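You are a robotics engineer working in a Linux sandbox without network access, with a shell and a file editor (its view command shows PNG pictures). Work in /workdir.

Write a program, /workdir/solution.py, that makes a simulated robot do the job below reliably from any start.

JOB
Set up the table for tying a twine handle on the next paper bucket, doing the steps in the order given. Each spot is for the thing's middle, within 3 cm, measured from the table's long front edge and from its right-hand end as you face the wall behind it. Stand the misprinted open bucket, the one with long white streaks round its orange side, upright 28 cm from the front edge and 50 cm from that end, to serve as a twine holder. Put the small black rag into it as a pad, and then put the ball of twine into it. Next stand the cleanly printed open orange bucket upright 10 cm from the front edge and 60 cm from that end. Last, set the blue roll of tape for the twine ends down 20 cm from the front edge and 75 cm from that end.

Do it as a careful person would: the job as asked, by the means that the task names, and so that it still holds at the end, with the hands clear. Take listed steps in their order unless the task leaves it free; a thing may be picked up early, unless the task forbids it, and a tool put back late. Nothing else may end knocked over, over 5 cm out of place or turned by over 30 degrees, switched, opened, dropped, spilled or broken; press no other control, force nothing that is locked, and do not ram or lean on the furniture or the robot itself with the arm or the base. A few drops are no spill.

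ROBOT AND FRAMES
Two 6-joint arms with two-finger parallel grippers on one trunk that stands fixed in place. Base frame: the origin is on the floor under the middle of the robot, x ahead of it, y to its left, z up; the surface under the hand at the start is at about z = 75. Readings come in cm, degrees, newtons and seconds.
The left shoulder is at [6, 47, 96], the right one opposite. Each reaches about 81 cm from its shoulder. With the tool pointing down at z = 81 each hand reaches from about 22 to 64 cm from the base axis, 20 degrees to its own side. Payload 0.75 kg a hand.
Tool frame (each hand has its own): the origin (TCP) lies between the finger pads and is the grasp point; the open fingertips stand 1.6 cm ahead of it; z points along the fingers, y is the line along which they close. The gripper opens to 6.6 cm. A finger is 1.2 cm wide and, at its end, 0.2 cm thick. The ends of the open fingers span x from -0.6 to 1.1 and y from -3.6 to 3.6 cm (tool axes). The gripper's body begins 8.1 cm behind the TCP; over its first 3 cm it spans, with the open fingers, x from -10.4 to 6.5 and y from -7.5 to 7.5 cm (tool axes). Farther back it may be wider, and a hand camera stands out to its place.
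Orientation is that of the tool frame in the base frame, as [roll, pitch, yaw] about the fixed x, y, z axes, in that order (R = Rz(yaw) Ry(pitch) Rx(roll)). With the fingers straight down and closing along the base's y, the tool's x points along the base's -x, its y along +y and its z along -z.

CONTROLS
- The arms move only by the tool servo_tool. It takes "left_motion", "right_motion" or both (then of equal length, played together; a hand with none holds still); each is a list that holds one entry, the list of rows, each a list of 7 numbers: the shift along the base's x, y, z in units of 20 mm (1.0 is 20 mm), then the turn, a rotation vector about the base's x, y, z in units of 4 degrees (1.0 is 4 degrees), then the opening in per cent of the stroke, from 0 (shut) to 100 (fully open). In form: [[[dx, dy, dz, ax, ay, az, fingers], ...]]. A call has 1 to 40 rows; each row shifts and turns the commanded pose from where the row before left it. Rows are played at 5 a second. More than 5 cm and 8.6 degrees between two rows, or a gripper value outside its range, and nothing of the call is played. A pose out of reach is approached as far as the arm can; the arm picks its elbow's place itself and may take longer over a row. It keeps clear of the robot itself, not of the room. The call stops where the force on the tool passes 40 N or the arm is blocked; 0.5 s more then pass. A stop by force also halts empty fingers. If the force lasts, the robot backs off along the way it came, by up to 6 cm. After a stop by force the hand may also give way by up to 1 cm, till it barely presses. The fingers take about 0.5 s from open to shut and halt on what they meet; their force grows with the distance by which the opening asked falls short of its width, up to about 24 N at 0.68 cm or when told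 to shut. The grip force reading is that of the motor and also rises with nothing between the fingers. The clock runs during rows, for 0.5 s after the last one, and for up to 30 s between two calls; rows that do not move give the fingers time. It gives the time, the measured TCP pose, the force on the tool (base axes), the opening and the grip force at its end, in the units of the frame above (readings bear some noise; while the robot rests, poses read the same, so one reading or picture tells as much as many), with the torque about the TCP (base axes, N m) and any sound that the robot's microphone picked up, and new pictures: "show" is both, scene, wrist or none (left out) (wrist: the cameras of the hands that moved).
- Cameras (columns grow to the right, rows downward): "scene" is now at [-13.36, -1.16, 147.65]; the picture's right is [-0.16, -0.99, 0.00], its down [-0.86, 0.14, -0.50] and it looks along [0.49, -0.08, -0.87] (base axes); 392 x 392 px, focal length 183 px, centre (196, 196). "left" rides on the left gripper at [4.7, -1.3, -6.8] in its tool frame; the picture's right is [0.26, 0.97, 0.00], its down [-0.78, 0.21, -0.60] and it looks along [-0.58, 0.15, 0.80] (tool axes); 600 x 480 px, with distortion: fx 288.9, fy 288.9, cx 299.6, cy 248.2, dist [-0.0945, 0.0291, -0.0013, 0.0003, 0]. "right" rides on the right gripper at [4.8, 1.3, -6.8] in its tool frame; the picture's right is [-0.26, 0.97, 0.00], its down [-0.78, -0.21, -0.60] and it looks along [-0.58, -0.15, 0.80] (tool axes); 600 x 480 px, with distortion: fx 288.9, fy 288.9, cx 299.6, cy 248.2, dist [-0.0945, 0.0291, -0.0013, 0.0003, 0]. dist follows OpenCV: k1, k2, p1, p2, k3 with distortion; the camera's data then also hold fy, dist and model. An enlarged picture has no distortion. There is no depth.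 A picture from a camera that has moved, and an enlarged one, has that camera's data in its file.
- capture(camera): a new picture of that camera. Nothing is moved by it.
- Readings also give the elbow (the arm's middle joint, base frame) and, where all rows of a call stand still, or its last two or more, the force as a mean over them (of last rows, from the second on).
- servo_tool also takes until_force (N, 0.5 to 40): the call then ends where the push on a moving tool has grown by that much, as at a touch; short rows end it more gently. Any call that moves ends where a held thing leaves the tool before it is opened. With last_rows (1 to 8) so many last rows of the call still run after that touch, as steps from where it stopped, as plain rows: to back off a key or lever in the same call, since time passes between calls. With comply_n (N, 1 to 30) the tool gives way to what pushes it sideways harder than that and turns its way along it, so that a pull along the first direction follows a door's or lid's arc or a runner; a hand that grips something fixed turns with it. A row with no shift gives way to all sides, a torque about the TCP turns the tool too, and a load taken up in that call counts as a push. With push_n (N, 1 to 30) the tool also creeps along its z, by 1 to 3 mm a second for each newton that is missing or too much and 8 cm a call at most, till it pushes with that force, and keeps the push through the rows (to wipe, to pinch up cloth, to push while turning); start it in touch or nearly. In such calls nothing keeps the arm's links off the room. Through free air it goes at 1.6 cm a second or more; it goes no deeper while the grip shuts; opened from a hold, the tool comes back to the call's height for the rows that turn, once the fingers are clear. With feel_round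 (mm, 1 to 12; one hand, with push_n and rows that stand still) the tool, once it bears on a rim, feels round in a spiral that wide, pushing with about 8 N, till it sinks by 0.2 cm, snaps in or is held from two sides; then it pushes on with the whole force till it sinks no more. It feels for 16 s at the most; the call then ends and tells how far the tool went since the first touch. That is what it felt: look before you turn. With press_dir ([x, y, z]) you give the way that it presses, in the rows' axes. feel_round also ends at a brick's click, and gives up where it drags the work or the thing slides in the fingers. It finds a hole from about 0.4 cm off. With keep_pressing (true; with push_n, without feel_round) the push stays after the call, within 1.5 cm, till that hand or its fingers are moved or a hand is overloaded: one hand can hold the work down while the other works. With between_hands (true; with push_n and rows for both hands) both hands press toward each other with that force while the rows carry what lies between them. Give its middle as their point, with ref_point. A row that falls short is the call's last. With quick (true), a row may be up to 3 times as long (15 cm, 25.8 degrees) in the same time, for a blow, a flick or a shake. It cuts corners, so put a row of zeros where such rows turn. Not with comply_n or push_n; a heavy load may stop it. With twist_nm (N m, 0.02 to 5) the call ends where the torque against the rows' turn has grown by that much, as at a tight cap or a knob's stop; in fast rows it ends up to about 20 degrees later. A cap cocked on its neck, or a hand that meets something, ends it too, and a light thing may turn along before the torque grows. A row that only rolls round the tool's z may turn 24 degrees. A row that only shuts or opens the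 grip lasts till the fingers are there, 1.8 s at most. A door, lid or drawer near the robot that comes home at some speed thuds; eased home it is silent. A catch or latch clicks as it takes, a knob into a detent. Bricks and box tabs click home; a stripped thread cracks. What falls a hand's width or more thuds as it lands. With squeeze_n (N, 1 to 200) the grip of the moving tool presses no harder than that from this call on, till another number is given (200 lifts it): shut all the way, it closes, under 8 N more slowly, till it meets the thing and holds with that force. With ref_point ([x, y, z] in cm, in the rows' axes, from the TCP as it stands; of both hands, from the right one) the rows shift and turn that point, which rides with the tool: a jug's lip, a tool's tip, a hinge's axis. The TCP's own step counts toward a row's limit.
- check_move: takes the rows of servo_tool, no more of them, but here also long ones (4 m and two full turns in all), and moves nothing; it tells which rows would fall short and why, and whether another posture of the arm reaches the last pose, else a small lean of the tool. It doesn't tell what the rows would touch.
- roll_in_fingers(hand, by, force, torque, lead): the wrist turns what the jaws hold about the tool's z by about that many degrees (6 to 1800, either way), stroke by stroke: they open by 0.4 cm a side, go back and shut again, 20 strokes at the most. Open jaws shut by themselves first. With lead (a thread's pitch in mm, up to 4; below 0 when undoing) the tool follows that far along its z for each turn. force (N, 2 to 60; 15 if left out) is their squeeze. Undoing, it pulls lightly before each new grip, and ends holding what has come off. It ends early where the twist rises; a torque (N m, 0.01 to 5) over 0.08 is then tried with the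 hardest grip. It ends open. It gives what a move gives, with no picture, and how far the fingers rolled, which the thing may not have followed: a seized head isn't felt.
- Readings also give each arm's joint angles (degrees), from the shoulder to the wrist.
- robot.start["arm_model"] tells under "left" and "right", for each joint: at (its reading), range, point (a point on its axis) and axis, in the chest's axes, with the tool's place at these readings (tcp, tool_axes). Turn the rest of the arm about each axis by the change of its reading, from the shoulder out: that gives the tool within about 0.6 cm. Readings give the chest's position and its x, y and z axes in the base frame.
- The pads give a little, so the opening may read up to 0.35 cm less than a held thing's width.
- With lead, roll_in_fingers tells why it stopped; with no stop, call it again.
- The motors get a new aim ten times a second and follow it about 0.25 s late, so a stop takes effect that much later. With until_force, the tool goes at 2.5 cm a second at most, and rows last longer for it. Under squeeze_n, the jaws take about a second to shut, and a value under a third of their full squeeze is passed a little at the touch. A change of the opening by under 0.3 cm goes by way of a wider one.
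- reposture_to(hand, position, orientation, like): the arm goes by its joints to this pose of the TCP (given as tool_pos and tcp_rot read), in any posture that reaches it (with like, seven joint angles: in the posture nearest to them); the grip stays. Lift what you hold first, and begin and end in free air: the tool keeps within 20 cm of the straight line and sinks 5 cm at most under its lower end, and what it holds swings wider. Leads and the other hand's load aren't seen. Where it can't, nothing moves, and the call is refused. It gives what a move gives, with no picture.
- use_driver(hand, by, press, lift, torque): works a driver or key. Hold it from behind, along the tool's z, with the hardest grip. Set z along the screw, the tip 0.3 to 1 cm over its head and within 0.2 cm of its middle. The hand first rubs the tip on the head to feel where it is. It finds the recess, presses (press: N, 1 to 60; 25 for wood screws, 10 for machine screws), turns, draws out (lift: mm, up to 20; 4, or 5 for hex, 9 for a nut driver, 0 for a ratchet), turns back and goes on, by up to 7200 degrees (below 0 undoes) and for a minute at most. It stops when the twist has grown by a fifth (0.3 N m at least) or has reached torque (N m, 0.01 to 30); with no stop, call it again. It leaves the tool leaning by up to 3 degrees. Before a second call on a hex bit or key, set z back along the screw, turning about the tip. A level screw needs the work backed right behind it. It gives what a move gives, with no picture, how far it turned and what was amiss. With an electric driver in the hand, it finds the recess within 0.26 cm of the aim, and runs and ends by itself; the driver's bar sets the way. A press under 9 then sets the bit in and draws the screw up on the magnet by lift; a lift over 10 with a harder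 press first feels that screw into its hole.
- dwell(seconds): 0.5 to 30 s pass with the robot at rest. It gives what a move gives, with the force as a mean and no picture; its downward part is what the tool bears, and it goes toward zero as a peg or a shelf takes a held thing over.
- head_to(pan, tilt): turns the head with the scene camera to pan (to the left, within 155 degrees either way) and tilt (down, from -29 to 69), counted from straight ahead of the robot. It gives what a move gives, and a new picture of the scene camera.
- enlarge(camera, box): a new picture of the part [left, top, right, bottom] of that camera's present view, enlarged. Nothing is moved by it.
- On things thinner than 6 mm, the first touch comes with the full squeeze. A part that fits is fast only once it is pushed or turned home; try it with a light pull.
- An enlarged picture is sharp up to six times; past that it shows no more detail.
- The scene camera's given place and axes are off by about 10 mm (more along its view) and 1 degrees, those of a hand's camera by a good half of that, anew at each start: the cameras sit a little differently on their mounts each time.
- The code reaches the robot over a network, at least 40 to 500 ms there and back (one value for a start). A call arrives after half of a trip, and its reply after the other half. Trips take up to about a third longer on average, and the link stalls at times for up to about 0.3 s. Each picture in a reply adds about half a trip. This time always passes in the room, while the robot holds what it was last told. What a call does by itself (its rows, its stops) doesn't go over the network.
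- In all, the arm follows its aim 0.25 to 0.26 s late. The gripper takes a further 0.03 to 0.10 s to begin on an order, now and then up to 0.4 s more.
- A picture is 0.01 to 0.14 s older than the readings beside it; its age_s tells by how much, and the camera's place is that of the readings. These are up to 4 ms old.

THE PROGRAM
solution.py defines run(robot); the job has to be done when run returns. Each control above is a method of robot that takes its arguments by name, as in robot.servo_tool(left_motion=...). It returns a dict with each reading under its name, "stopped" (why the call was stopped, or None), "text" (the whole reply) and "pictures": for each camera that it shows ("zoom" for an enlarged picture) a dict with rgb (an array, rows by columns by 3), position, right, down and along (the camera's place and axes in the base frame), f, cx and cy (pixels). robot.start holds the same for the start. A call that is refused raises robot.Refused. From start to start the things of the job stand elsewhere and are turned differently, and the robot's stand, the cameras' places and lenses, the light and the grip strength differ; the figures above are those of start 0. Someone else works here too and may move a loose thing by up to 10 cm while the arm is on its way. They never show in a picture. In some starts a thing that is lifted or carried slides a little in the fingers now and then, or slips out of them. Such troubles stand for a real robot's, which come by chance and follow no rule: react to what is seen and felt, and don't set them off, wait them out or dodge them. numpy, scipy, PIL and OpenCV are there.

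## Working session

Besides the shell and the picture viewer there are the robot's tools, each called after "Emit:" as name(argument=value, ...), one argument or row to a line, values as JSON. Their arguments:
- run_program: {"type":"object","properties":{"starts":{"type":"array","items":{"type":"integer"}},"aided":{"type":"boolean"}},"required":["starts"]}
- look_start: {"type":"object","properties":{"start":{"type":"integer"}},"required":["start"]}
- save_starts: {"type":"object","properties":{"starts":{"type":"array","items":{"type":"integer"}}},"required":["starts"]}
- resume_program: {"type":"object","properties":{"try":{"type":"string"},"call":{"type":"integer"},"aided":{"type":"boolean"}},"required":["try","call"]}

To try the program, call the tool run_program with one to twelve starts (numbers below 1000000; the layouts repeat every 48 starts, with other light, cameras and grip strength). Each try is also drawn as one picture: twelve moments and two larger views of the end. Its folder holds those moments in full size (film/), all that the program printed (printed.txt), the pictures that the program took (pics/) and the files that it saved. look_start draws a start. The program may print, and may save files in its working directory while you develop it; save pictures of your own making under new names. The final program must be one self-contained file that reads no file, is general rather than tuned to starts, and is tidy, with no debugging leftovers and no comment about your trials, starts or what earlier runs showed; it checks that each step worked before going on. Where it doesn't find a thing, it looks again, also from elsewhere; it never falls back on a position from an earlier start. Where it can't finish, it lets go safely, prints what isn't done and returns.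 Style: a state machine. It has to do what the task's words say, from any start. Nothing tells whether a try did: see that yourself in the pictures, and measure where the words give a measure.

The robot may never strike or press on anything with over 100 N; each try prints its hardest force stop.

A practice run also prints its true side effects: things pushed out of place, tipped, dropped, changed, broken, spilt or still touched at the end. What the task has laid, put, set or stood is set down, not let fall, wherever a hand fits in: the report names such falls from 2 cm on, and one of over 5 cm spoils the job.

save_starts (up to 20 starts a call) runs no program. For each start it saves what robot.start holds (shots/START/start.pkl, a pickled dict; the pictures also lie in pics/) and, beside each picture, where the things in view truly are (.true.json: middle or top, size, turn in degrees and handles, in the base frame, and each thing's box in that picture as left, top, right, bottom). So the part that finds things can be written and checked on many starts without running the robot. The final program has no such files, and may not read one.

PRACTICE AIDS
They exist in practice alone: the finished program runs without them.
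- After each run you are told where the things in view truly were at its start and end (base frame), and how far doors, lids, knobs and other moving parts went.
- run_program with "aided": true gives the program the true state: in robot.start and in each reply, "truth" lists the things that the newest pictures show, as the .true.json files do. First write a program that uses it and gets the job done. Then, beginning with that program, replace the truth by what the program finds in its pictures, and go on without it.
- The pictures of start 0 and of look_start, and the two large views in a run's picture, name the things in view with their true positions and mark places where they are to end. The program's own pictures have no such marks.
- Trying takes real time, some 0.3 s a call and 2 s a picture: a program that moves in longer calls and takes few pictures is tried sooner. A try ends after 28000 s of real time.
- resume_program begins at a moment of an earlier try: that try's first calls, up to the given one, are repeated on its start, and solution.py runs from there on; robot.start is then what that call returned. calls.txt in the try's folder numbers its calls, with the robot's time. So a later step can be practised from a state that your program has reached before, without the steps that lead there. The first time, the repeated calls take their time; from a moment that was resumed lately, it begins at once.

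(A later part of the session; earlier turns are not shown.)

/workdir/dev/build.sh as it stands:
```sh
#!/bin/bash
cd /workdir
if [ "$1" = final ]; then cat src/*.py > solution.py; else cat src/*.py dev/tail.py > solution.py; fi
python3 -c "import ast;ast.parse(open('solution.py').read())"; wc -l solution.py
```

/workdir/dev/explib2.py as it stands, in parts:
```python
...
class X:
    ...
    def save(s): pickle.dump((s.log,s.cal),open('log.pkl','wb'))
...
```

Emit:
run_program(
  starts=[3840,3889,3943,3997,4050,4103,4152,4201,4251,4300,4350,4399],
)

```text
start 3840: the program ran to its end; ended at 303 s after 142 calls; force stops 0; side effects: none; picture: runs/044_start3840/film.png
truly, at the start (base frame, cm): misprinted bucket middle [29.0, -2.0, 82.2], turned -90.0 degrees; work table middle [56.4, 66.4, 37.5], turned -90.0 degrees; rag middle [60.3, -28.0, 76.3], its own corners [[58.6, -23.6, 76.4], [61.0, -33.3, 76.4], [60.5, -32.6, 75.3], [58.1, -23.0, 75.3]], 33% lying open; ball of twine middle [53.9, 12.7, 78.6], turned 126.0 degrees; blank bucket middle [28.5, 18.1, 82.2], turned 7.0 degrees; masking tape middle [54.7, 31.6, 76.2], turned 104.0 degrees; finished bucket middle [37.0, 52.9, 96.1], turned 60.0 degrees; finished bucket middle [37.0, 52.9, 95.2], turned 50.0 degrees; finished bucket middle [37.0, 52.9, 94.3], turned 70.0 degrees; finished bucket middle [37.0, 52.9, 93.5], turned 40.0 degrees; finished bucket middle [37.0, 52.9, 92.6], turned 80.0 degrees; finished bucket middle [37.0, 52.9, 91.7], turned 60.0 degrees; finished bucket middle [37.0, 52.9, 90.8], turned 30.0 degrees; twine length middle [35.1, -16.6, 75.1]; finished bucket middle [37.0, 52.9, 90.0], turned 70.0 degrees; finished bucket middle [37.0, 52.9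, 89.1], turned 50.0 degrees
truly, at the end (base frame, cm): misprinted bucket middle [47.7, -3.4, 82.2], turned -105.0 degrees; work table middle [56.4, 66.4, 37.5], turned -90.0 degrees; rag middle [49.3, -2.0, 77.1], its own corners [[44.8, -4.4, 76.9], [54.4, -2.4, 77.8], [53.3, 0.5, 76.8], [45.1, -3.1, 76.1]], 37% lying open; ball of twine middle [49.6, -6.5, 80.0], turned 136.0 degrees; blank bucket middle [30.3, 7.1, 82.2], turned 8.0 degrees; masking tape middle [40.7, 21.8, 76.2], turned 45.0 degrees; finished bucket middle [37.0, 52.9, 96.1], turned 60.0 degrees; finished bucket middle [37.0, 52.9, 95.2], turned 50.0 degrees; finished bucket middle [37.0, 52.9, 94.3], turned 70.0 degrees; finished bucket middle [37.0, 52.9, 93.5], turned 40.0 degrees; finished bucket middle [37.0, 52.9, 92.6], turned 80.0 degrees; finished bucket middle [37.0, 52.9, 91.7], turned 60.0 degrees; finished bucket middle [37.0, 52.9, 90.8], turned 30.0 degrees; finished bucket middle [37.0, 52.9, 90.0], turned 70.0 degrees; finished bucket middle [37.0, 52.9, 89.1], turned 50.0 degrees; finished bucket middle [37.0, 52.9, 88.2], turned 90.0 degrees
The misprinted bucket stands 0.9 cm from its spot.
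The rag is in the holder.
The ball of twine is in the holder.
The clean bucket is 7 cm from where it was seen.
The clean bucket stands 0.4 cm from its spot.
The tape stands 0.4 cm from its spot.
The table is set up.

start 3889: the program ran to its end; ended at 264 s after 136 calls; force stops 0; side effects: ball of twine was let fall 3 cm into its place; picture: runs/044_start3889/film.png
truly, at the start (base frame, cm): misprinted bucket middle [29.0, -2.0, 82.2], turned -90.0 degrees; work table middle [56.4, 66.4, 37.5], turned -90.0 degrees; rag middle [60.3, -28.0, 76.3], its own corners [[58.6, -23.6, 76.4], [61.0, -33.3, 76.4], [60.5, -32.6, 75.3], [58.1, -23.0, 75.3]], 33% lying open; ball of twine middle [53.7, 12.3, 78.6], turned -124.0 degrees; blank bucket middle [31.5, 18.2, 82.2], turned -20.0 degrees; masking tape middle [55.4, 29.9, 76.2], turned 99.0 degrees; twine length middle [35.1, -16.6, 75.1]; twine length middle [34.3, -25.1, 77.3]; twine length middle [33.2, -24.3, 76.7]; twine length middle [38.3, -21.6, 76.8]; twine length middle [33.4, -24.5, 76.6]; twine length middle [33.4, -24.6, 76.5]; twine length middle [38.3, -19.2, 75.8]; twine length middle [33.3, -24.6, 76.4]; twine length middle [37.6, -23.6, 76.8]; twine length middle [38.9, -19.4, 75.8]
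truly, at the end (base frame, cm): misprinted bucket middle [48.6, -3.5, 82.2], turned -108.0 degrees; work table middle [56.4, 66.4, 37.5], turned -90.0 degrees; rag middle [49.9, -2.2, 77.1], its own corners [[46.2, -5.7, 76.8], [55.0, -0.9, 77.6], [53.1, 1.5, 76.8], [46.3, -4.5, 76.1]], 38% lying open; ball of twine middle [50.3, -6.7, 80.0], turned -109.0 degrees; blank bucket middle [30.4, 6.9, 82.2], turned -19.0 degrees; masking tape middle [40.8, 22.0, 76.2], turned 44.0 degrees; finished bucket middle [37.0, 52.9, 96.1], turned 60.0 degrees; finished bucket middle [37.0, 52.9, 95.2], turned 50.0 degrees; finished bucket middle [37.0, 52.9, 94.3], turned 70.0 degrees; finished bucket middle [37.0, 52.9, 93.5], turned 40.0 degrees; finished bucket middle [37.0, 52.9, 92.6], turned 80.0 degrees; finished bucket middle [37.0, 52.9, 91.7], turned 60.0 degrees; finished bucket middle [37.0, 52.9, 90.8], turned 30.0 degrees; finished bucket middle [37.0, 52.9, 90.0], turned 70.0 degrees; finished bucket middle [37.0, 52.9, 89.1], turned 50.0 degrees; finished bucket middle [37.0, 52.9, 88.2], turned 90.0 degrees
The misprinted bucket stands 0.3 cm from its spot.
The rag is in the holder.
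The ball of twine is in the holder.
The clean bucket stands 0.1 cm from its spot.
The tape stands 0.4 cm from its spot.
The table is set up.

start 3943: the program ran to its end; ended at 359 s after 164 calls; force stops 0; side effects: none; picture: runs/044_start3943/film.png
truly, at the start (base frame, cm): misprinted bucket middle [29.0, -7.0, 82.2], turned -90.0 degrees; work table middle [56.4, 61.4, 37.5], turned -90.0 degrees; rag middle [60.3, -33.0, 76.3], its own corners [[58.6, -28.6, 76.4], [61.0, -38.3, 76.4], [60.5, -37.6, 75.3], [58.1, -28.0, 75.3]], 33% lying open; ball of twine middle [48.9, 7.2, 78.6], turned -126.0 degrees; blank bucket middle [28.8, 12.0, 82.2], turned -92.0 degrees; masking tape middle [53.3, 25.5, 76.2], turned -31.0 degrees; twine length middle [35.1, -21.6, 75.1]; twine length middle [38.3, -24.2, 75.8]; twine length middle [38.3, -26.6, 76.8]; twine length middle [33.2, -29.3, 76.7]; twine length middle [38.9, -24.4, 75.8]; twine length middle [34.3, -30.1, 77.3]; twine length middle [33.4, -29.5, 76.6]; twine length middle [42.0, -22.2, 76.1]; twine length middle [28.7, -28.0, 75.1]; twine length middle [33.4, -29.6, 76.5]
truly, at the end (base frame, cm): misprinted bucket middle [48.2, -8.5, 82.2], turned -90.0 degrees; work table middle [56.4, 61.4, 37.5], turned -90.0 degrees; rag middle [49.4, -7.2, 77.0], its own corners [[45.5, -10.2, 77.0], [54.7, -6.2, 77.3], [52.8, -3.5, 76.5], [45.2, -9.3, 76.1]], 38% lying open; ball of twine middle [51.5, -10.1, 80.3], turned -151.0 degrees; blank bucket middle [30.2, 2.0, 82.2], turned -92.0 degrees; masking tape middle [40.5, 16.3, 76.2], turned 52.0 degrees; finished bucket middle [37.0, 47.9, 96.1], turned 60.0 degrees; finished bucket middle [37.0, 47.9, 95.2], turned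 50.0 degrees; finished bucket middle [37.0, 47.9, 94.3], turned 70.0 degrees; finished bucket middle [37.0, 47.9, 93.5], turned 40.0 degrees; finished bucket middle [37.0, 47.9, 92.6], turned 80.0 degrees; finished bucket middle [37.0, 47.9, 91.7], turned 60.0 degrees; finished bucket middle [37.0, 47.9, 90.8], turned 30.0 degrees; finished bucket middle [37.0, 47.9, 90.0], turned 70.0 degrees; finished bucket middle [37.0, 47.9, 89.1], turned 50.0 degrees; finished bucket middle [37.0, 47.9, 88.2], turned 90.0 degrees
The misprinted bucket stands 0.3 cm from its spot.
The rag is in the holder.
The ball of twine is in the holder.
The clean bucket stands 0.1 cm from its spot.
The tape stands 0.6 cm from its spot.
The table is set up.

start 3997: the program ran to its end; ended at 302 s after 144 calls; force stops 0; side effects: ball of twine was let fall 2 cm into its place; picture: runs/044_start3997/film.png
truly, at the start (base frame, cm): misprinted bucket middle [29.0, -2.0, 82.2], turned -90.0 degrees; work table middle [56.4, 66.4, 37.5], turned -90.0 degrees; rag middle [60.3, -28.0, 76.3], its own corners [[58.6, -23.7, 76.4], [61.0, -33.3, 76.4], [60.5, -32.7, 75.3], [58.1, -23.0, 75.3]], 33% lying open; ball of twine middle [53.8, 15.2, 78.6], turned -98.0 degrees; blank bucket middle [29.4, 18.7, 82.2], turned 8.0 degrees; masking tape middle [57.6, 29.8, 76.2], turned -179.0 degrees; twine length middle [35.1, -16.6, 75.1]; twine length middle [34.3, -25.1, 77.3]; twine length middle [33.2, -24.3, 76.7]; twine length middle [38.3, -21.6, 76.8]; twine length middle [33.3, -24.5, 76.6]; twine length middle [38.3, -19.2, 75.8]; twine length middle [33.4, -24.6, 76.5]; twine length middle [33.3, -24.6, 76.4]; twine length middle [28.7, -23.0, 75.1];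 twine length middle [38.9, -19.4, 75.8]
truly, at the end (base frame, cm): misprinted bucket middle [48.2, -3.3, 82.2], turned -110.0 degrees; work table middle [56.4, 66.4, 37.5], turned -90.0 degrees; rag middle [50.0, -1.3, 77.4], its own corners [[45.7, -3.4, 76.7], [54.8, -1.3, 79.1], [52.8, 1.4, 76.2], [45.9, -2.1, 76.1]], 38% lying open; ball of twine middle [48.3, -6.9, 79.8], turned 117.0 degrees; blank bucket middle [30.2, 7.0, 82.2], turned 8.0 degrees; masking tape middle [40.3, 21.8, 76.2], turned 131.0 degrees; finished bucket middle [37.0, 52.9, 96.1], turned 60.0 degrees; finished bucket middle [37.0, 52.9, 95.2], turned 50.0 degrees; finished bucket middle [37.0, 52.9, 94.3], turned 70.0 degrees; finished bucket middle [37.0, 52.9, 93.5], turned 40.0 degrees; finished bucket middle [37.0, 52.9, 92.6], turned 80.0 degrees; finished bucket middle [37.0, 52.9, 91.7], turned 60.0 degrees; finished bucket middle [37.0, 52.9, 90.8], turned 30.0 degrees; finished bucket middle [37.0, 52.9, 90.0], turned 70.0 degrees; finished bucket middle [37.0, 52.9, 89.1], turned 50.0 degrees; finished bucket middle [37.0, 52.9, 88.2], turned 90.0 degrees
The misprinted bucket stands 0.3 cm from its spot.
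The rag is in the holder.
The ball of twine is in the holder.
The clean bucket stands 0.1 cm from its spot.
The tape stands 0.2 cm from its spot.
The table is set up.

start 4050: the program ran to its end; ended at 305 s after 166 calls; force stops 0; side effects: none; picture: runs/044_start4050/film.png
truly, at the start (base frame, cm): misprinted bucket middle [29.0, -2.0, 82.2], turned -90.0 degrees; work table middle [56.4, 66.4, 37.5], turned -90.0 degrees; rag middle [60.3, -28.0, 76.3], its own corners [[58.6, -23.7, 76.4], [61.0, -33.3, 76.4], [60.5, -32.7, 75.3], [58.1, -23.0, 75.3]], 33% lying open; ball of twine middle [52.2, 14.7, 78.6], turned -37.0 degrees; blank bucket middle [31.6, 18.2, 82.2], turned -20.0 degrees; masking tape middle [54.7, 30.0, 76.2], turned 142.0 degrees; twine length middle [35.1, -16.6, 75.1]; twine length middle [34.3, -25.1, 77.3]; twine length middle [33.2, -24.3, 76.7]; twine length middle [38.3, -21.6, 76.8]; twine length middle [33.3, -24.5, 76.6]; twine length middle [38.3, -19.2, 75.8]; twine length middle [33.4, -24.6, 76.5]; twine length middle [33.3, -24.6, 76.4]; twine length middle [38.9, -19.4, 75.8]; twine length middle [28.7, -23.0, 75.1]
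truly, at the end (base frame, cm): misprinted bucket middle [48.0, -3.2, 82.2], turned -106.0 degrees; work table middle [56.4, 66.4, 37.5], turned -90.0 degrees; rag middle [48.6, -3.8, 77.0], its own corners [[43.9, -5.8, 77.0], [53.8, -3.9, 76.7], [52.8, -1.7, 76.1], [45.1, -5.2, 76.1]], 37% lying open; ball of twine middle [49.4, 0.2, 80.2], turned -10.0 degrees; blank bucket middle [30.2, 7.0, 82.2], turned -19.0 degrees; masking tape middle [40.8, 21.6, 76.2], turned -138.0 degrees; finished bucket middle [37.0, 52.9, 96.1], turned 60.0 degrees; finished bucket middle [37.0, 52.9, 95.2], turned 50.0 degrees; finished bucket middle [37.0, 52.9, 94.3], turned 70.0 degrees; finished bucket middle [37.0, 52.9, 93.5], turned 40.0 degrees; finished bucket middle [37.0, 52.9, 92.6], turned 80.0 degrees; finished bucket middle [37.0, 52.9, 91.7], turned 60.0 degrees; finished bucket middle [37.0, 52.9, 90.8], turned 30.0 degrees; finished bucket middle [37.0, 52.9, 90.0], turned 70.0 degrees; finished bucket middle [37.0, 52.9, 89.1], turned 50.0 degrees; finished bucket middle [37.0, 52.9, 88.2], turned 90.0 degrees
The misprinted bucket stands 0.5 cm from its spot.
The rag is in the holder.
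The ball of twine is in the holder.
The clean bucket stands 0.1 cm from its spot.
The tape stands 0.4 cm from its spot.
The table is set up.

start 4103: the program ran to its end; ended at 258 s after 146 calls; force stops 0; side effects: none; picture: runs/044_start4103/film.png
truly, at the start (base frame, cm): misprinted bucket middle [33.6, 3.0, 82.2], turned 7.0 degrees; work table middle [56.4, 71.4, 37.5], turned -90.0 degrees; rag middle [60.3, -23.0, 76.3], its own corners [[58.6, -18.6, 76.4], [61.0, -28.3, 76.4], [60.5, -27.6, 75.3], [58.1, -18.0, 75.3]], 33% lying open; ball of twine middle [49.8, 18.3, 78.6], turned -157.0 degrees; blank bucket middle [29.1, 23.4, 82.2], turned 89.0 degrees; masking tape middle [45.9, 31.1, 76.2], turned 103.0 degrees; twine length middle [35.1, -11.6, 75.1]; twine length middle [34.3, -20.1, 77.3]; twine length middle [38.3, -16.6, 76.8]; twine length middle [33.2, -19.3, 76.7]; twine length middle [33.4, -19.5, 76.6]; twine length middle [38.3, -14.2, 75.8]; twine length middle [33.4, -19.6, 76.5]; twine length middle [33.3, -19.6, 76.4]; twine length middle [37.6, -18.6, 76.8]; twine length middle [38.9, -14.4, 75.8]
truly, at the end (base frame, cm): misprinted bucket middle [49.1, 1.8, 82.2], turned 8.0 degrees; work table middle [56.4, 71.4, 37.5], turned -90.0 degrees; rag middle [50.2, 4.2, 77.3], its own corners [[47.7, -0.1, 76.6], [54.2, 6.5, 79.1], [52.4, 7.7, 76.6], [46.3, 2.3, 76.1]], 37% lying open; ball of twine middle [51.1, -1.2, 80.1], turned -145.0 degrees; blank bucket middle [30.4, 12.1, 82.2], turned 86.0 degrees; masking tape middle [40.7, 26.6, 76.2], turned 105.0 degrees; finished bucket middle [37.0, 57.9, 96.1], turned 60.0 degrees; finished bucket middle [37.0, 57.9, 95.2], turned 50.0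 degrees; finished bucket middle [37.0, 57.9, 94.3], turned 70.0 degrees; finished bucket middle [37.0, 57.9, 93.5], turned 40.0 degrees; finished bucket middle [37.0, 57.9, 92.6], turned 80.0 degrees; finished bucket middle [37.0, 57.9, 91.7], turned 60.0 degrees; finished bucket middle [37.0, 57.9, 90.8], turned 30.0 degrees; finished bucket middle [37.0, 57.9, 90.0], turned 70.0 degrees; twine length middle [37.6, -35.1, 77.1]; twine length middle [39.7, -37.0, 77.1]
The misprinted bucket stands 0.5 cm from its spot.
The rag is in the holder.
The ball of twine is in the holder.
The clean bucket stands 0.4 cm from its spot.
The tape stands 0.6 cm from its spot.
The table is set up.

start 4152: the program ran to its end; ended at 249 s after 140 calls; force stops 0; side effects: none; picture: runs/044_start4152/film.png
truly, at the start (base frame, cm): misprinted bucket middle [30.9, 2.6, 82.2], turned -176.0 degrees; work table middle [56.4, 71.4, 37.5], turned -90.0 degrees; rag middle [60.3, -23.0, 76.3], its own corners [[58.6, -18.6, 76.4], [61.0, -28.3, 76.4], [60.5, -27.6, 75.3], [58.1, -18.0, 75.3]], 33% lying open; ball of twine middle [49.6, 17.2, 78.6], turned -105.0 degrees; blank bucket middle [33.0, 22.9, 82.2], turned 4.0 degrees; masking tape middle [52.7, 30.2, 76.2], turned -173.0 degrees; twine length middle [35.1, -11.6, 75.1]; twine length middle [34.3, -20.1, 77.3]; twine length middle [38.3, -16.6, 76.8]; twine length middle [33.2, -19.3, 76.7]; twine length middle [33.4, -19.5, 76.6]; twine length middle [38.3, -14.2, 75.8]; twine length middle [33.4, -19.6, 76.5]; twine length middle [38.9, -14.4, 75.8]; twine length middle [33.3, -19.6, 76.4]; twine length middle [37.6, -18.6, 76.8]
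truly, at the end (base frame, cm): misprinted bucket middle [48.8, 2.6, 82.2], turned -176.0 degrees; work table middle [56.4, 71.4, 37.5], turned -90.0 degrees; rag middle [50.6, 5.3, 77.8], its own corners [[48.6, 1.0, 76.5], [54.0, 7.0, 80.7], [52.7, 8.1, 77.3], [48.7, 2.2, 76.1]], 32% lying open; ball of twine middle [51.1, -0.4, 80.2], turned -89.0 degrees; blank bucket middle [30.4, 12.0, 82.2], turned 3.0 degrees; masking tape middle [40.2, 27.1, 76.2], turned -180.0 degrees; finished bucket middle [37.0, 57.9, 96.1], turned 60.0 degrees; finished bucket middle [37.0, 57.9, 95.2], turned 50.0 degrees; finished bucket middle [37.0, 57.9, 94.3], turned 70.0 degrees; finished bucket middle [37.0, 57.9, 93.5], turned 40.0 degrees; finished bucket middle [37.0, 57.9, 92.6], turned 80.0 degrees; finished bucket middle [37.0, 57.9, 91.7], turned 60.0 degrees; finished bucket middle [37.0, 57.9, 90.8], turned 30.0 degrees; finished bucket middle [37.0, 57.9, 90.0], turned 70.0 degrees; twine length middle [37.6, -35.1, 77.1]; finished bucket middle [37.0, 57.9, 89.1], turned 50.0 degrees
The misprinted bucket stands 0.9 cm from its spot.
The rag is in the holder.
The ball of twine is in the holder.
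The clean bucket stands 0.3 cm from its spot.
The tape stands 0.3 cm from its spot.
The table is set up.

start 4201: the program ran to its end; ended at 259 s after 143 calls; force stops 0; side effects: none; picture: runs/044_start4201/film.png
truly, at the start (base frame, cm): misprinted bucket middle [34.0, 3.0, 82.2], turned -90.0 degrees; work table middle [61.4, 71.4, 37.5], turned -90.0 degrees; rag middle [65.3, -23.0, 76.3], its own corners [[63.6, -18.6, 76.4], [66.0, -28.3, 76.4], [65.5, -27.6, 75.3], [63.1, -18.0, 75.3]], 33% lying open; ball of twine middle [57.0, 19.0, 78.6], turned -90.0 degrees; blank bucket middle [34.8, 23.2, 82.2], turned 8.0 degrees; masking tape middle [60.7, 32.3, 76.2], turned -72.0 degrees; twine length middle [40.1, -11.6, 75.1]; twine length middle [33.7, -18.0, 75.1]; twine length middle [38.2, -19.3, 76.7]; twine length middle [39.3, -20.1, 77.3]; twine length middle [38.4, -19.5, 76.6]; twine length middle [38.4, -19.6, 76.5]; twine length middle [38.3, -19.6, 76.4]; twine length middle [43.3, -16.6, 76.8]; twine length middle [43.3, -14.2, 75.8]; twine length middle [42.6, -18.6, 76.8]
truly, at the end (base frame, cm): misprinted bucket middle [52.9, 2.0, 82.2], turned -89.0 degrees; work table middle [61.4, 71.4, 37.5], turned -90.0 degrees; rag middle [52.9, 5.0, 78.1], its own corners [[50.5, 1.1, 76.7], [54.4, 8.4, 82.0], [55.4, 7.6, 77.5], [52.4, 2.0, 76.1]], 33% lying open; ball of twine middle [55.2, -0.9, 79.7], turned -86.0 degrees; blank bucket middle [34.8, 11.9, 82.2], turned 6.0 degrees; masking tape middle [45.3, 26.4, 76.2], turned -75.0 degrees; finished bucket middle [42.0, 57.9, 96.1], turned 60.0 degrees; finished bucket middle [42.0, 57.9, 95.2], turned 50.0 degrees; finished bucket middle [42.0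, 57.9, 94.3], turned 70.0 degrees; finished bucket middle [42.0, 57.9, 93.5], turned 40.0 degrees; finished bucket middle [42.0, 57.9, 92.6], turned 80.0 degrees; finished bucket middle [42.0, 57.9, 91.7], turned 60.0 degrees; twine length middle [42.6, -35.1, 77.1]; finished bucket middle [42.0, 57.9, 90.8], turned 30.0 degrees; twine length middle [44.7, -37.0, 77.1]; finished bucket middle [42.0, 57.9, 90.0], turned 70.0 degrees
The misprinted bucket stands 0.3 cm from its spot.
The rag is in the holder.
The ball of twine is in the holder.
The clean bucket stands 0.1 cm from its spot.
The tape stands 0.6 cm from its spot.
The table is set up.

start 4251: the program ran to its end; ended at 380 s after 216 calls; force stops 0; side effects: ball was dropped, not set down; ball of twine was let fall 21 cm into its place; picture: runs/044_start4251/film.png
truly, at the start (base frame, cm): misprinted bucket middle [37.9, -8.9, 82.2], turned -90.0 degrees; work table middle [61.4, 61.4, 37.5], turned -90.0 degrees; rag middle [65.3, -33.0, 76.3], its own corners [[63.6, -28.7, 76.4], [66.0, -38.3, 76.4], [65.5, -37.7, 75.3], [63.1, -28.0, 75.3]], 33% lying open; ball of twine middle [57.0, 9.0, 78.6], turned -90.0 degrees; blank bucket middle [37.2, 13.7, 82.2], turned -68.0 degrees; masking tape middle [57.5, 28.2, 76.2], turned -95.0 degrees; finished bucket middle [42.0, 47.9, 96.1], turned 60.0 degrees; finished bucket middle [42.0, 47.9, 95.2], turned 50.0 degrees; finished bucket middle [42.0, 47.9, 94.3], turned 70.0 degrees; finished bucket middle [42.0, 47.9, 93.5], turned 40.0 degrees; twine length middle [40.1, -21.6, 75.1]; finished bucket middle [42.0, 47.9, 92.6], turned 80.0 degrees; twine length middle [33.7, -28.0, 75.1]; finished bucket middle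 [42.0, 47.9, 91.7], turned 60.0 degrees; twine length middle [38.2, -29.3, 76.7]; finished bucket middle [42.0, 47.9, 90.8], turned 30.0 degrees
truly, at the end (base frame, cm): misprinted bucket middle [52.5, -7.3, 82.2], turned -112.0 degrees; work table middle [61.4, 61.4, 37.5], turned -90.0 degrees; rag middle [53.9, -8.6, 77.0], its own corners [[49.8, -5.5, 76.6], [55.7, -13.1, 78.2], [58.3, -10.9, 77.0], [50.7, -6.8, 75.4]], 35% lying open; ball of twine middle [49.5, -8.6, 80.0], turned 12.0 degrees; blank bucket middle [34.6, 1.8, 82.2], turned -49.0 degrees; masking tape middle [45.3, 17.1, 76.2], turned -149.0 degrees; finished bucket middle [42.0, 47.9, 96.1], turned 60.0 degrees; finished bucket middle [42.0, 47.9, 95.2], turned 50.0 degrees; finished bucket middle [42.0, 47.9, 94.3], turned 70.0 degrees; finished bucket middle [42.0, 47.9, 93.5], turned 40.0 degrees; finished bucket middle [42.0, 47.9, 92.6], turned 80.0 degrees; finished bucket middle [42.0, 47.9, 91.7], turned 60.0 degrees; finished bucket middle [42.0, 47.9, 90.8], turned 30.0 degrees; finished bucket middle [42.0, 47.9, 90.0], turned 70.0 degrees; finished bucket middle [42.0, 47.9, 89.1], turned 50.0 degrees; finished bucket middle [42.0, 47.9, 88.2], turned 90.0 degrees
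The misprinted bucket stands 0.5 cm from its spot.
The rag is in the holder.
Setback: the right arm stopped: stopped in row 12 (right hand): the held thing left the tool; the commanded pose is now the measured one.
Setback: the right arm stopped: stopped in row 7 (right hand): the held thing left the tool; the commanded pose is now the measured one.
Setback: the right arm stopped: stopped in row 5 (right hand): the held thing left the tool; the commanded pose is now the measured one.
Setback: the right arm stopped: stopped in row 7 (right hand): the held thing left the tool; the commanded pose is now the measured one.
The ball of twine is in the holder.
The clean bucket stands 0.3 cm from its spot.
The tape stands 1.0 cm from its spot.
The table is set up.

start 4300: the program ran to its end; ended at 256 s after 141 calls; force stops 0; side effects: none; picture: runs/044_start4300/film.png
truly, at the start (base frame, cm): misprinted bucket middle [29.0, 3.0, 82.2], turned -90.0 degrees; work table middle [56.4, 71.4, 37.5], turned -90.0 degrees; rag middle [60.3, -23.0, 76.3], its own corners [[58.6, -18.7, 76.4], [61.0, -28.3, 76.4], [60.5, -27.7, 75.3], [58.1, -18.0, 75.3]], 33% lying open; ball of twine middle [49.9, 19.7, 78.6], turned 0.0 degrees; blank bucket middle [31.6, 25.7, 82.2], turned 172.0 degrees; masking tape middle [53.4, 38.2, 76.2], turned -93.0 degrees; twine length middle [35.1, -11.6, 75.1]; twine length middle [38.3, -16.6, 76.8]; twine length middle [34.3, -20.1, 77.3]; twine length middle [33.2, -19.3, 76.7]; twine length middle [38.3, -14.2, 75.8]; twine length middle [33.3, -19.5, 76.6]; twine length middle [38.9, -14.4, 75.8]; twine length middle [33.4, -19.6, 76.5]; twine length middle [33.3, -19.6, 76.4]; twine length middle [37.6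, -18.6, 76.8]
truly, at the end (base frame, cm): misprinted bucket middle [49.3, 1.6, 82.2], turned -90.0 degrees; work table middle [56.4, 71.4, 37.5], turned -90.0 degrees; rag middle [51.4, 4.0, 77.9], its own corners [[50.0, -0.3, 76.3], [54.5, 6.2, 81.2], [52.8, 7.3, 76.6], [47.3, 2.3, 76.5]], 37% lying open; ball of twine middle [52.1, -0.9, 80.4], turned 15.0 degrees; blank bucket middle [30.3, 11.9, 82.2], turned 171.0 degrees; masking tape middle [40.9, 27.1, 76.2], turned -80.0 degrees; finished bucket middle [37.0, 57.9, 96.1], turned 60.0 degrees; finished bucket middle [37.0, 57.9, 95.2], turned 50.0 degrees; finished bucket middle [37.0, 57.9, 94.3], turned 70.0 degrees; finished bucket middle [37.0, 57.9, 93.5], turned 40.0 degrees; finished bucket middle [37.0, 57.9, 92.6], turned 80.0 degrees; finished bucket middle [37.0, 57.9, 91.7], turned 60.0 degrees; finished bucket middle [37.0, 57.9, 90.8], turned 30.0 degrees; finished bucket middle [37.0, 57.9, 90.0], turned 70.0 degrees; finished bucket middle [37.0, 57.9, 89.1], turned 50.0 degrees; twine length middle [37.6, -35.1, 77.1]
The misprinted bucket stands 1.1 cm from its spot.
The rag is in the holder.
The ball of twine is in the holder.
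The clean bucket stands 0.4 cm from its spot.
The tape stands 0.6 cm from its spot.
The table is set up.

start 4350: the program ran to its end; ended at 252 s after 136 calls; force stops 0; side effects: none; picture: runs/044_start4350/film.png
truly, at the start (base frame, cm): misprinted bucket middle [29.0, 3.0, 82.2], turned -90.0 degrees; work table middle [56.4, 71.4, 37.5], turned -90.0 degrees; rag middle [60.3, -23.0, 76.3], its own corners [[58.6, -18.6, 76.4], [61.0, -28.3, 76.4], [60.5, -27.6, 75.3], [58.1, -18.0, 75.3]], 33% lying open; ball of twine middle [53.3, 19.8, 78.6], turned 131.0 degrees; blank bucket middle [33.5, 22.1, 82.2], turned 177.0 degrees; masking tape middle [54.7, 32.6, 76.2], turned -173.0 degrees; twine length middle [35.1, -11.6, 75.1]; twine length middle [38.3, -16.6, 76.8]; twine length middle [38.3, -14.2, 75.8]; twine length middle [34.3, -20.1, 77.3]; twine length middle [33.2, -19.3, 76.7]; twine length middle [38.9, -14.4, 75.8]; twine length middle [33.4, -19.5, 76.6]; twine length middle [42.0, -12.2, 76.1]; twine length middle [33.4, -19.6, 76.5]; twine length middle [37.6, -18.6, 76.8]
truly, at the end (base frame, cm): misprinted bucket middle [48.7, 1.9, 82.2], turned -89.0 degrees; work table middle [56.4, 71.4, 37.5], turned -90.0 degrees; rag middle [49.9, 4.0, 77.3], its own corners [[46.8, 0.4, 76.7], [53.6, 6.9, 79.2], [51.0, 7.6, 76.1], [46.3, 2.9, 76.1]], 42% lying open; ball of twine middle [51.3, -0.7, 80.3], turned 143.0 degrees; blank bucket middle [30.6, 11.7, 82.2], turned 176.0 degrees; masking tape middle [40.3, 26.8, 76.2], turned -179.0 degrees; finished bucket middle [37.0, 57.9, 96.1], turned 60.0 degrees; finished bucket middle [37.0, 57.9, 95.2], turned 50.0 degrees; finished bucket middle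 [37.0, 57.9, 94.3], turned 70.0 degrees; finished bucket middle [37.0, 57.9, 93.5], turned 40.0 degrees; finished bucket middle [37.0, 57.9, 92.6], turned 80.0 degrees; finished bucket middle [37.0, 57.9, 91.7], turned 60.0 degrees; finished bucket middle [37.0, 57.9, 90.8], turned 30.0 degrees; twine length middle [37.6, -35.1, 77.1]; finished bucket middle [37.0, 57.9, 90.0], turned 70.0 degrees; twine length middle [39.7, -37.0, 77.1]
The misprinted bucket stands 0.4 cm from its spot.
The rag is in the holder.
The ball of twine is in the holder.
The clean bucket is 6 cm from where it was seen.
The clean bucket stands 0.1 cm from its spot.
The tape stands 0.0 cm from its spot.
The table is set up.

start 4399: the program ran to its end; ended at 329 s after 171 calls; force stops 0; side effects: none; picture: runs/044_start4399/film.png
truly, at the start (base frame, cm): misprinted bucket middle [29.0, -7.0, 82.2], turned -90.0 degrees; work table middle [56.4, 61.4, 37.5], turned -90.0 degrees; rag middle [60.3, -33.0, 76.3], its own corners [[58.6, -28.7, 76.4], [61.0, -38.3, 76.4], [60.5, -37.7, 75.3], [58.1, -28.0, 75.3]], 33% lying open; ball of twine middle [50.3, 7.4, 78.6], turned 4.0 degrees; blank bucket middle [31.6, 13.2, 82.2], turned -20.0 degrees; masking tape middle [53.3, 25.0, 76.2], turned 81.0 degrees; finished bucket middle [37.0, 47.9, 96.1], turned 60.0 degrees; twine length middle [35.1, -21.6, 75.1]; finished bucket middle [37.0, 47.9, 95.2], turned 50.0 degrees; finished bucket middle [37.0, 47.9, 94.3], turned 70.0 degrees; finished bucket middle [37.0, 47.9, 93.5], turned 40.0 degrees; twine length middle [38.3, -24.2, 75.8]; twine length middle [38.3, -26.6, 76.8]; twine length middle [33.2, -29.3, 76.7]; twine length middle [34.3, -30.1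, 77.3]; twine length middle [38.9, -24.4, 75.8]
truly, at the end (base frame, cm): misprinted bucket middle [48.3, -8.5, 82.2], turned -90.0 degrees; work table middle [56.4, 61.4, 37.5], turned -90.0 degrees; rag middle [49.8, -7.2, 77.0], its own corners [[45.2, -9.4, 76.7], [54.9, -7.5, 77.8], [53.2, -3.9, 76.1], [45.4, -5.5, 76.1]], 44% lying open; ball of twine middle [50.5, -11.4, 80.2], turned -64.0 degrees; blank bucket middle [30.4, 1.9, 82.2], turned -21.0 degrees; masking tape middle [40.9, 17.0, 76.2], turned 7.0 degrees; finished bucket middle [37.0, 47.9, 96.1], turned 60.0 degrees; finished bucket middle [37.0, 47.9, 95.2], turned 50.0 degrees; finished bucket middle [37.0, 47.9, 94.3], turned 70.0 degrees; finished bucket middle [37.0, 47.9, 93.5], turned 40.0 degrees; finished bucket middle [37.0, 47.9, 92.6], turned 80.0 degrees; finished bucket middle [37.0, 47.9, 91.7], turned 60.0 degrees; finished bucket middle [37.0, 47.9, 90.8], turned 30.0 degrees; finished bucket middle [37.0, 47.9, 90.0], turned 70.0 degrees; finished bucket middle [37.0, 47.9, 89.1], turned 50.0 degrees; finished bucket middle [37.0, 47.9, 88.2], turned 90.0 degrees
The misprinted bucket stands 0.1 cm from its spot.
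The rag is in the holder.
The ball of twine is 5 cm from where it was seen.
The ball of twine is 2 cm from where it was seen.
The ball of twine is in the holder.
The clean bucket stands 0.1 cm from its spot.
The tape stands 0.6 cm from its spot.
The table is set up.
```

```bash
cd /workdir && ls runs/044_start4251 runs/044_start4251/pics | head -120; cut -c1-220 runs/044_start4251/calls.txt | sed -n 60,175p
```

```text
runs/044_start4251:
calls.txt
film
film.png
pics
printed.txt
solution.py

runs/044_start4251/pics:
000_left.json
000_left.png
000_right.json
000_right.png
000_scene.json
000_scene.png
004_scene.json
004_scene.png
005_zoom.json
005_zoom.png
006_zoom.json
006_zoom.png
007_zoom.json
007_zoom.png
008_zoom.json
008_zoom.png
009_zoom.json
009_zoom.png
012_right.json
012_right.png
014_right.json
014_right.png
020_right.json
020_right.png
024_right.json
024_right.png
027_right.json
027_right.png
034_right.json
034_right.png
036_zoom.json
036_zoom.png
039_right.json
039_right.png
041_right.json
041_right.png
056_right.json
056_right.png
075_right.json
075_right.png
077_zoom.json
077_zoom.png
080_left.json
080_left.png
082_left.json
082_left.png
098_left.json
098_left.png
109_left.json
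109_left.png
112_zoom.json
112_zoom.png
114_right.json
114_right.png
117_right.json
117_right.png
130_right.json
130_right.png
133_zoom.json
133_zoom.png
135_right.json
135_right.png
137_right.json
137_right.png
154_right.json
154_right.png
156_zoom.json
156_zoom.png
159_right.json
159_right.png
161_right.json
161_right.png
174_right.json
174_right.png
178_left.json
178_left.png
180_zoom.json
180_zoom.png
182_right.json
182_right.png
185_right.json
185_right.png
196_right.json
196_right.png
198_right.json
198_right.png
200_zoom.json
200_zoom.png
203_right.json
203_right.png
205_zoom.json
205_zoom.png
207_left.json
207_left.png
209_left.json
209_left.png
214_left.json
214_left.png
219_left.json
219_left.png
221_left.json
221_left.png
229_left.json
229_left.png
231_zoom.json
231_zoom.png
233_left.json
233_left.png
235_left.json
235_left.png
249_left.json
60 99.6 s capture
61 103.3 s servo_tool
62 103.4 s enlarge
63 117.7 s servo_tool
64 117.7 s capture
65 120.3 s servo_tool
66 120.4 s capture
67 122.2 s servo_tool
68 123.6 s servo_tool
69 124.8 s servo_tool
70 125.8 s servo_tool
71 126.7 s servo_tool
72 128.1 s servo_tool
73 130.1 s servo_tool
74 131.4 s servo_tool
75 132.6 s servo_tool
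76 133.8 s servo_tool
77 136.9 s servo_tool
78 143.3 s servo_tool
79 143.4 s capture
80 145.4 s servo_tool
81 146.3 s servo_tool
82 147.3 s servo_tool
83 149.5 s servo_tool
84 150.9 s servo_tool
85 152.1 s servo_tool
86 153.5 s servo_tool
87 155.8 s servo_tool
88 157.2 s servo_tool
89 157.3 s capture
90 161.8 s servo_tool
91 161.8 s enlarge
92 168.4 s servo_tool
93 168.5 s capture
94 170.9 s servo_tool
95 171.0 s capture
96 173.0 s servo_tool
97 174.4 s servo_tool
98 175.6 s servo_tool
99 176.6 s servo_tool
100 177.5 s servo_tool
101 178.5 s servo_tool
102 179.9 s servo_tool
103 181.8 s servo_tool
104 183.0 s servo_tool
105 186.2 s servo_tool
106 187.8 s servo_tool
107 187.8 s capture
108 191.5 s servo_tool
109 191.5 s enlarge
110 197.0 s servo_tool
111 197.1 s capture
112 199.5 s servo_tool
113 199.6 s capture
114 201.4 s servo_tool
115 202.6 s servo_tool
116 203.8 s servo_tool
117 204.9 s servo_tool
118 205.8 s servo_tool
119 206.8 s servo_tool
120 208.4 s servo_tool
121 210.5 s servo_tool
122 212.0 s servo_tool
123 213.2 s servo_tool
124 214.6 s servo_tool
125 215.9 s servo_tool
126 218.1 s servo_tool
127 219.5 s servo_tool
128 219.6 s capture
129 223.9 s servo_tool
130 224.0 s enlarge
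131 230.8 s servo_tool
132 230.9 s capture
133 233.3 s servo_tool
134 233.4 s capture
135 235.2 s servo_tool
136 236.6 s servo_tool
137 237.7 s servo_tool
138 238.7 s servo_tool
139 240.1 s servo_tool
140 242.0 s servo_tool
141 243.2 s servo_tool
142 246.9 s servo_tool
143 248.3 s servo_tool
144 249.7 s servo_tool
145 251.3 s servo_tool
146 251.4 s capture
147 256.5 s servo_tool
148 259.8 s servo_tool
149 259.8 s capture
150 263.2 s servo_tool
151 263.3 s enlarge
152 269.1 s servo_tool
153 269.2 s capture
154 271.6 s servo_tool
155 271.6 s capture
156 273.7 s servo_tool
157 275.4 s servo_tool
158 276.8 s servo_tool
159 277.8 s servo_tool
160 279.2 s servo_tool
161 281.3 s servo_tool
162 285.0 s servo_tool
163 287.0 s servo_tool
164 288.5 s servo_tool
165 288.6 s capture
166 294.1 s servo_tool
167 294.2 s capture
168 297.9 s servo_tool
169 297.9 s enlarge
170 303.4 s servo_tool
171 303.5 s capture
172 307.6 s servo_tool
173 307.7 s enlarge
174 311.6 s servo_tool
175 311.7 s capture
```

View /workdir/runs/044_start4251/film.png

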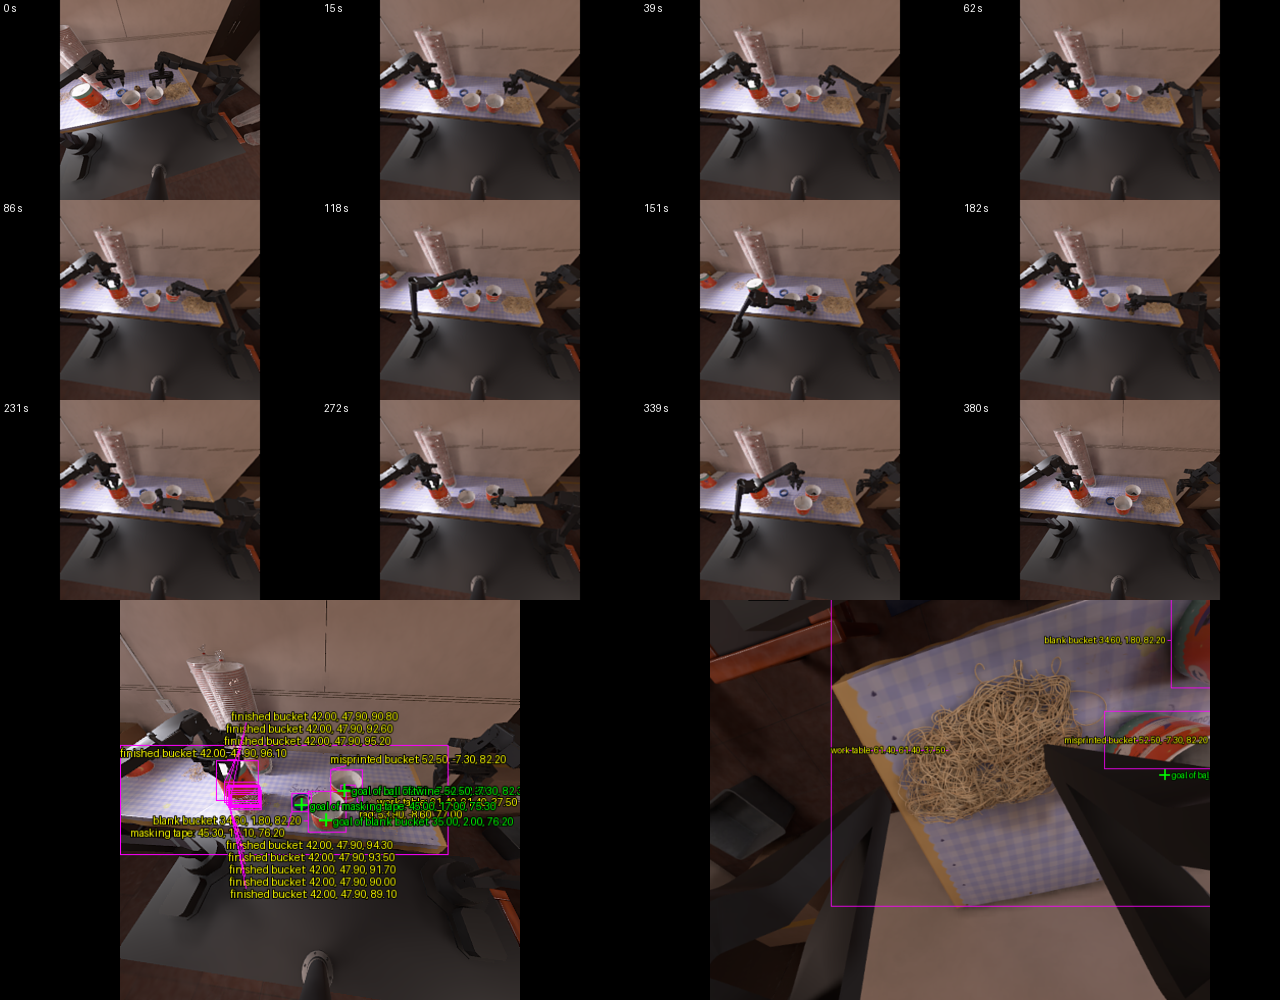

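```bash
cd /workdir && dev/build.sh && python - <<'E'
from PIL import Image
import glob
fs=['082_left','098_left','117_right','137_right','161_right','185_right']
W=Image.new('RGB',(1500,800))
for i,f in enumerate(fs):
    W.paste(Image.open(f'runs/044_start4251/pics/{f}.png').resize((500,400)),((i%3)*500,(i//3)*400))
W.save('/tmp/m4251.png')
E
```

```text
1781 solution.py
```

Emit:
run_program(
  starts=[4251],
  aided=true,
)

```text
start 4251: the program ran to its end; ended at 284 s after 170 calls; force stops 0; side effects: none; picture: runs/045_start4251/film.png
truly, at the start (base frame, cm): misprinted bucket middle [37.9, -8.9, 82.2], turned -90.0 degrees; work table middle [61.4, 61.4, 37.5], turned -90.0 degrees; rag middle [65.3, -33.0, 76.3], its own corners [[63.6, -28.7, 76.4], [66.0, -38.3, 76.4], [65.5, -37.7, 75.3], [63.1, -28.0, 75.3]], 33% lying open; ball of twine middle [57.0, 9.0, 78.6], turned -90.0 degrees; blank bucket middle [37.2, 13.7, 82.2], turned -68.0 degrees; masking tape middle [57.5, 28.2, 76.2], turned -95.0 degrees; finished bucket middle [42.0, 47.9, 96.1], turned 60.0 degrees; finished bucket middle [42.0, 47.9, 95.2], turned 50.0 degrees; finished bucket middle [42.0, 47.9, 94.3], turned 70.0 degrees; finished bucket middle [42.0, 47.9, 93.5], turned 40.0 degrees; twine length middle [40.1, -21.6, 75.1]; finished bucket middle [42.0, 47.9, 92.6], turned 80.0 degrees; twine length middle [33.7, -28.0, 75.1]; finished bucket middle [42.0, 47.9, 91.7], turned 60.0 degrees; twine length middle [38.2, -29.3, 76.7]; finished bucket middle [42.0, 47.9, 90.8], turned 30.0 degrees
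truly, at the end (base frame, cm): misprinted bucket middle [52.3, -8.1, 82.2], turned -117.0 degrees; work table middle [61.4, 61.4, 37.5], turned -90.0 degrees; rag middle [53.8, -9.7, 77.1], its own corners [[49.6, -6.7, 77.2], [55.8, -13.8, 78.7], [57.5, -12.6, 76.9], [49.9, -7.5, 76.1]], 34% lying open; ball of twine middle [55.2, -5.7, 80.2], turned -61.0 degrees; blank bucket middle [34.1, 2.1, 82.2], turned -69.0 degrees; masking tape middle [44.8, 17.1, 76.2], turned -159.0 degrees; finished bucket middle [42.0, 47.9, 96.1], turned 60.0 degrees; finished bucket middle [42.0, 47.9, 95.2], turned 50.0 degrees; finished bucket middle [42.0, 47.9, 94.3], turned 70.0 degrees; finished bucket middle [42.0, 47.9, 93.5], turned 40.0 degrees; finished bucket middle [42.0, 47.9, 92.6], turned 80.0 degrees; finished bucket middle [42.0, 47.9, 91.7], turned 60.0 degrees; finished bucket middle [42.0, 47.9, 90.8], turned 30.0 degrees; finished bucket middle [42.0, 47.9, 90.0], turned 70.0 degrees; finished bucket middle [42.0, 47.9, 89.1], turned 50.0 degrees; finished bucket middle [42.0, 47.9, 88.2], turned 90.0 degrees
The misprinted bucket stands 0.3 cm from its spot.
The rag is in the holder.
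The ball of twine is in the holder.
The clean bucket stands 0.3 cm from its spot.
The tape stands 0.6 cm from its spot.
The table is set up.
```

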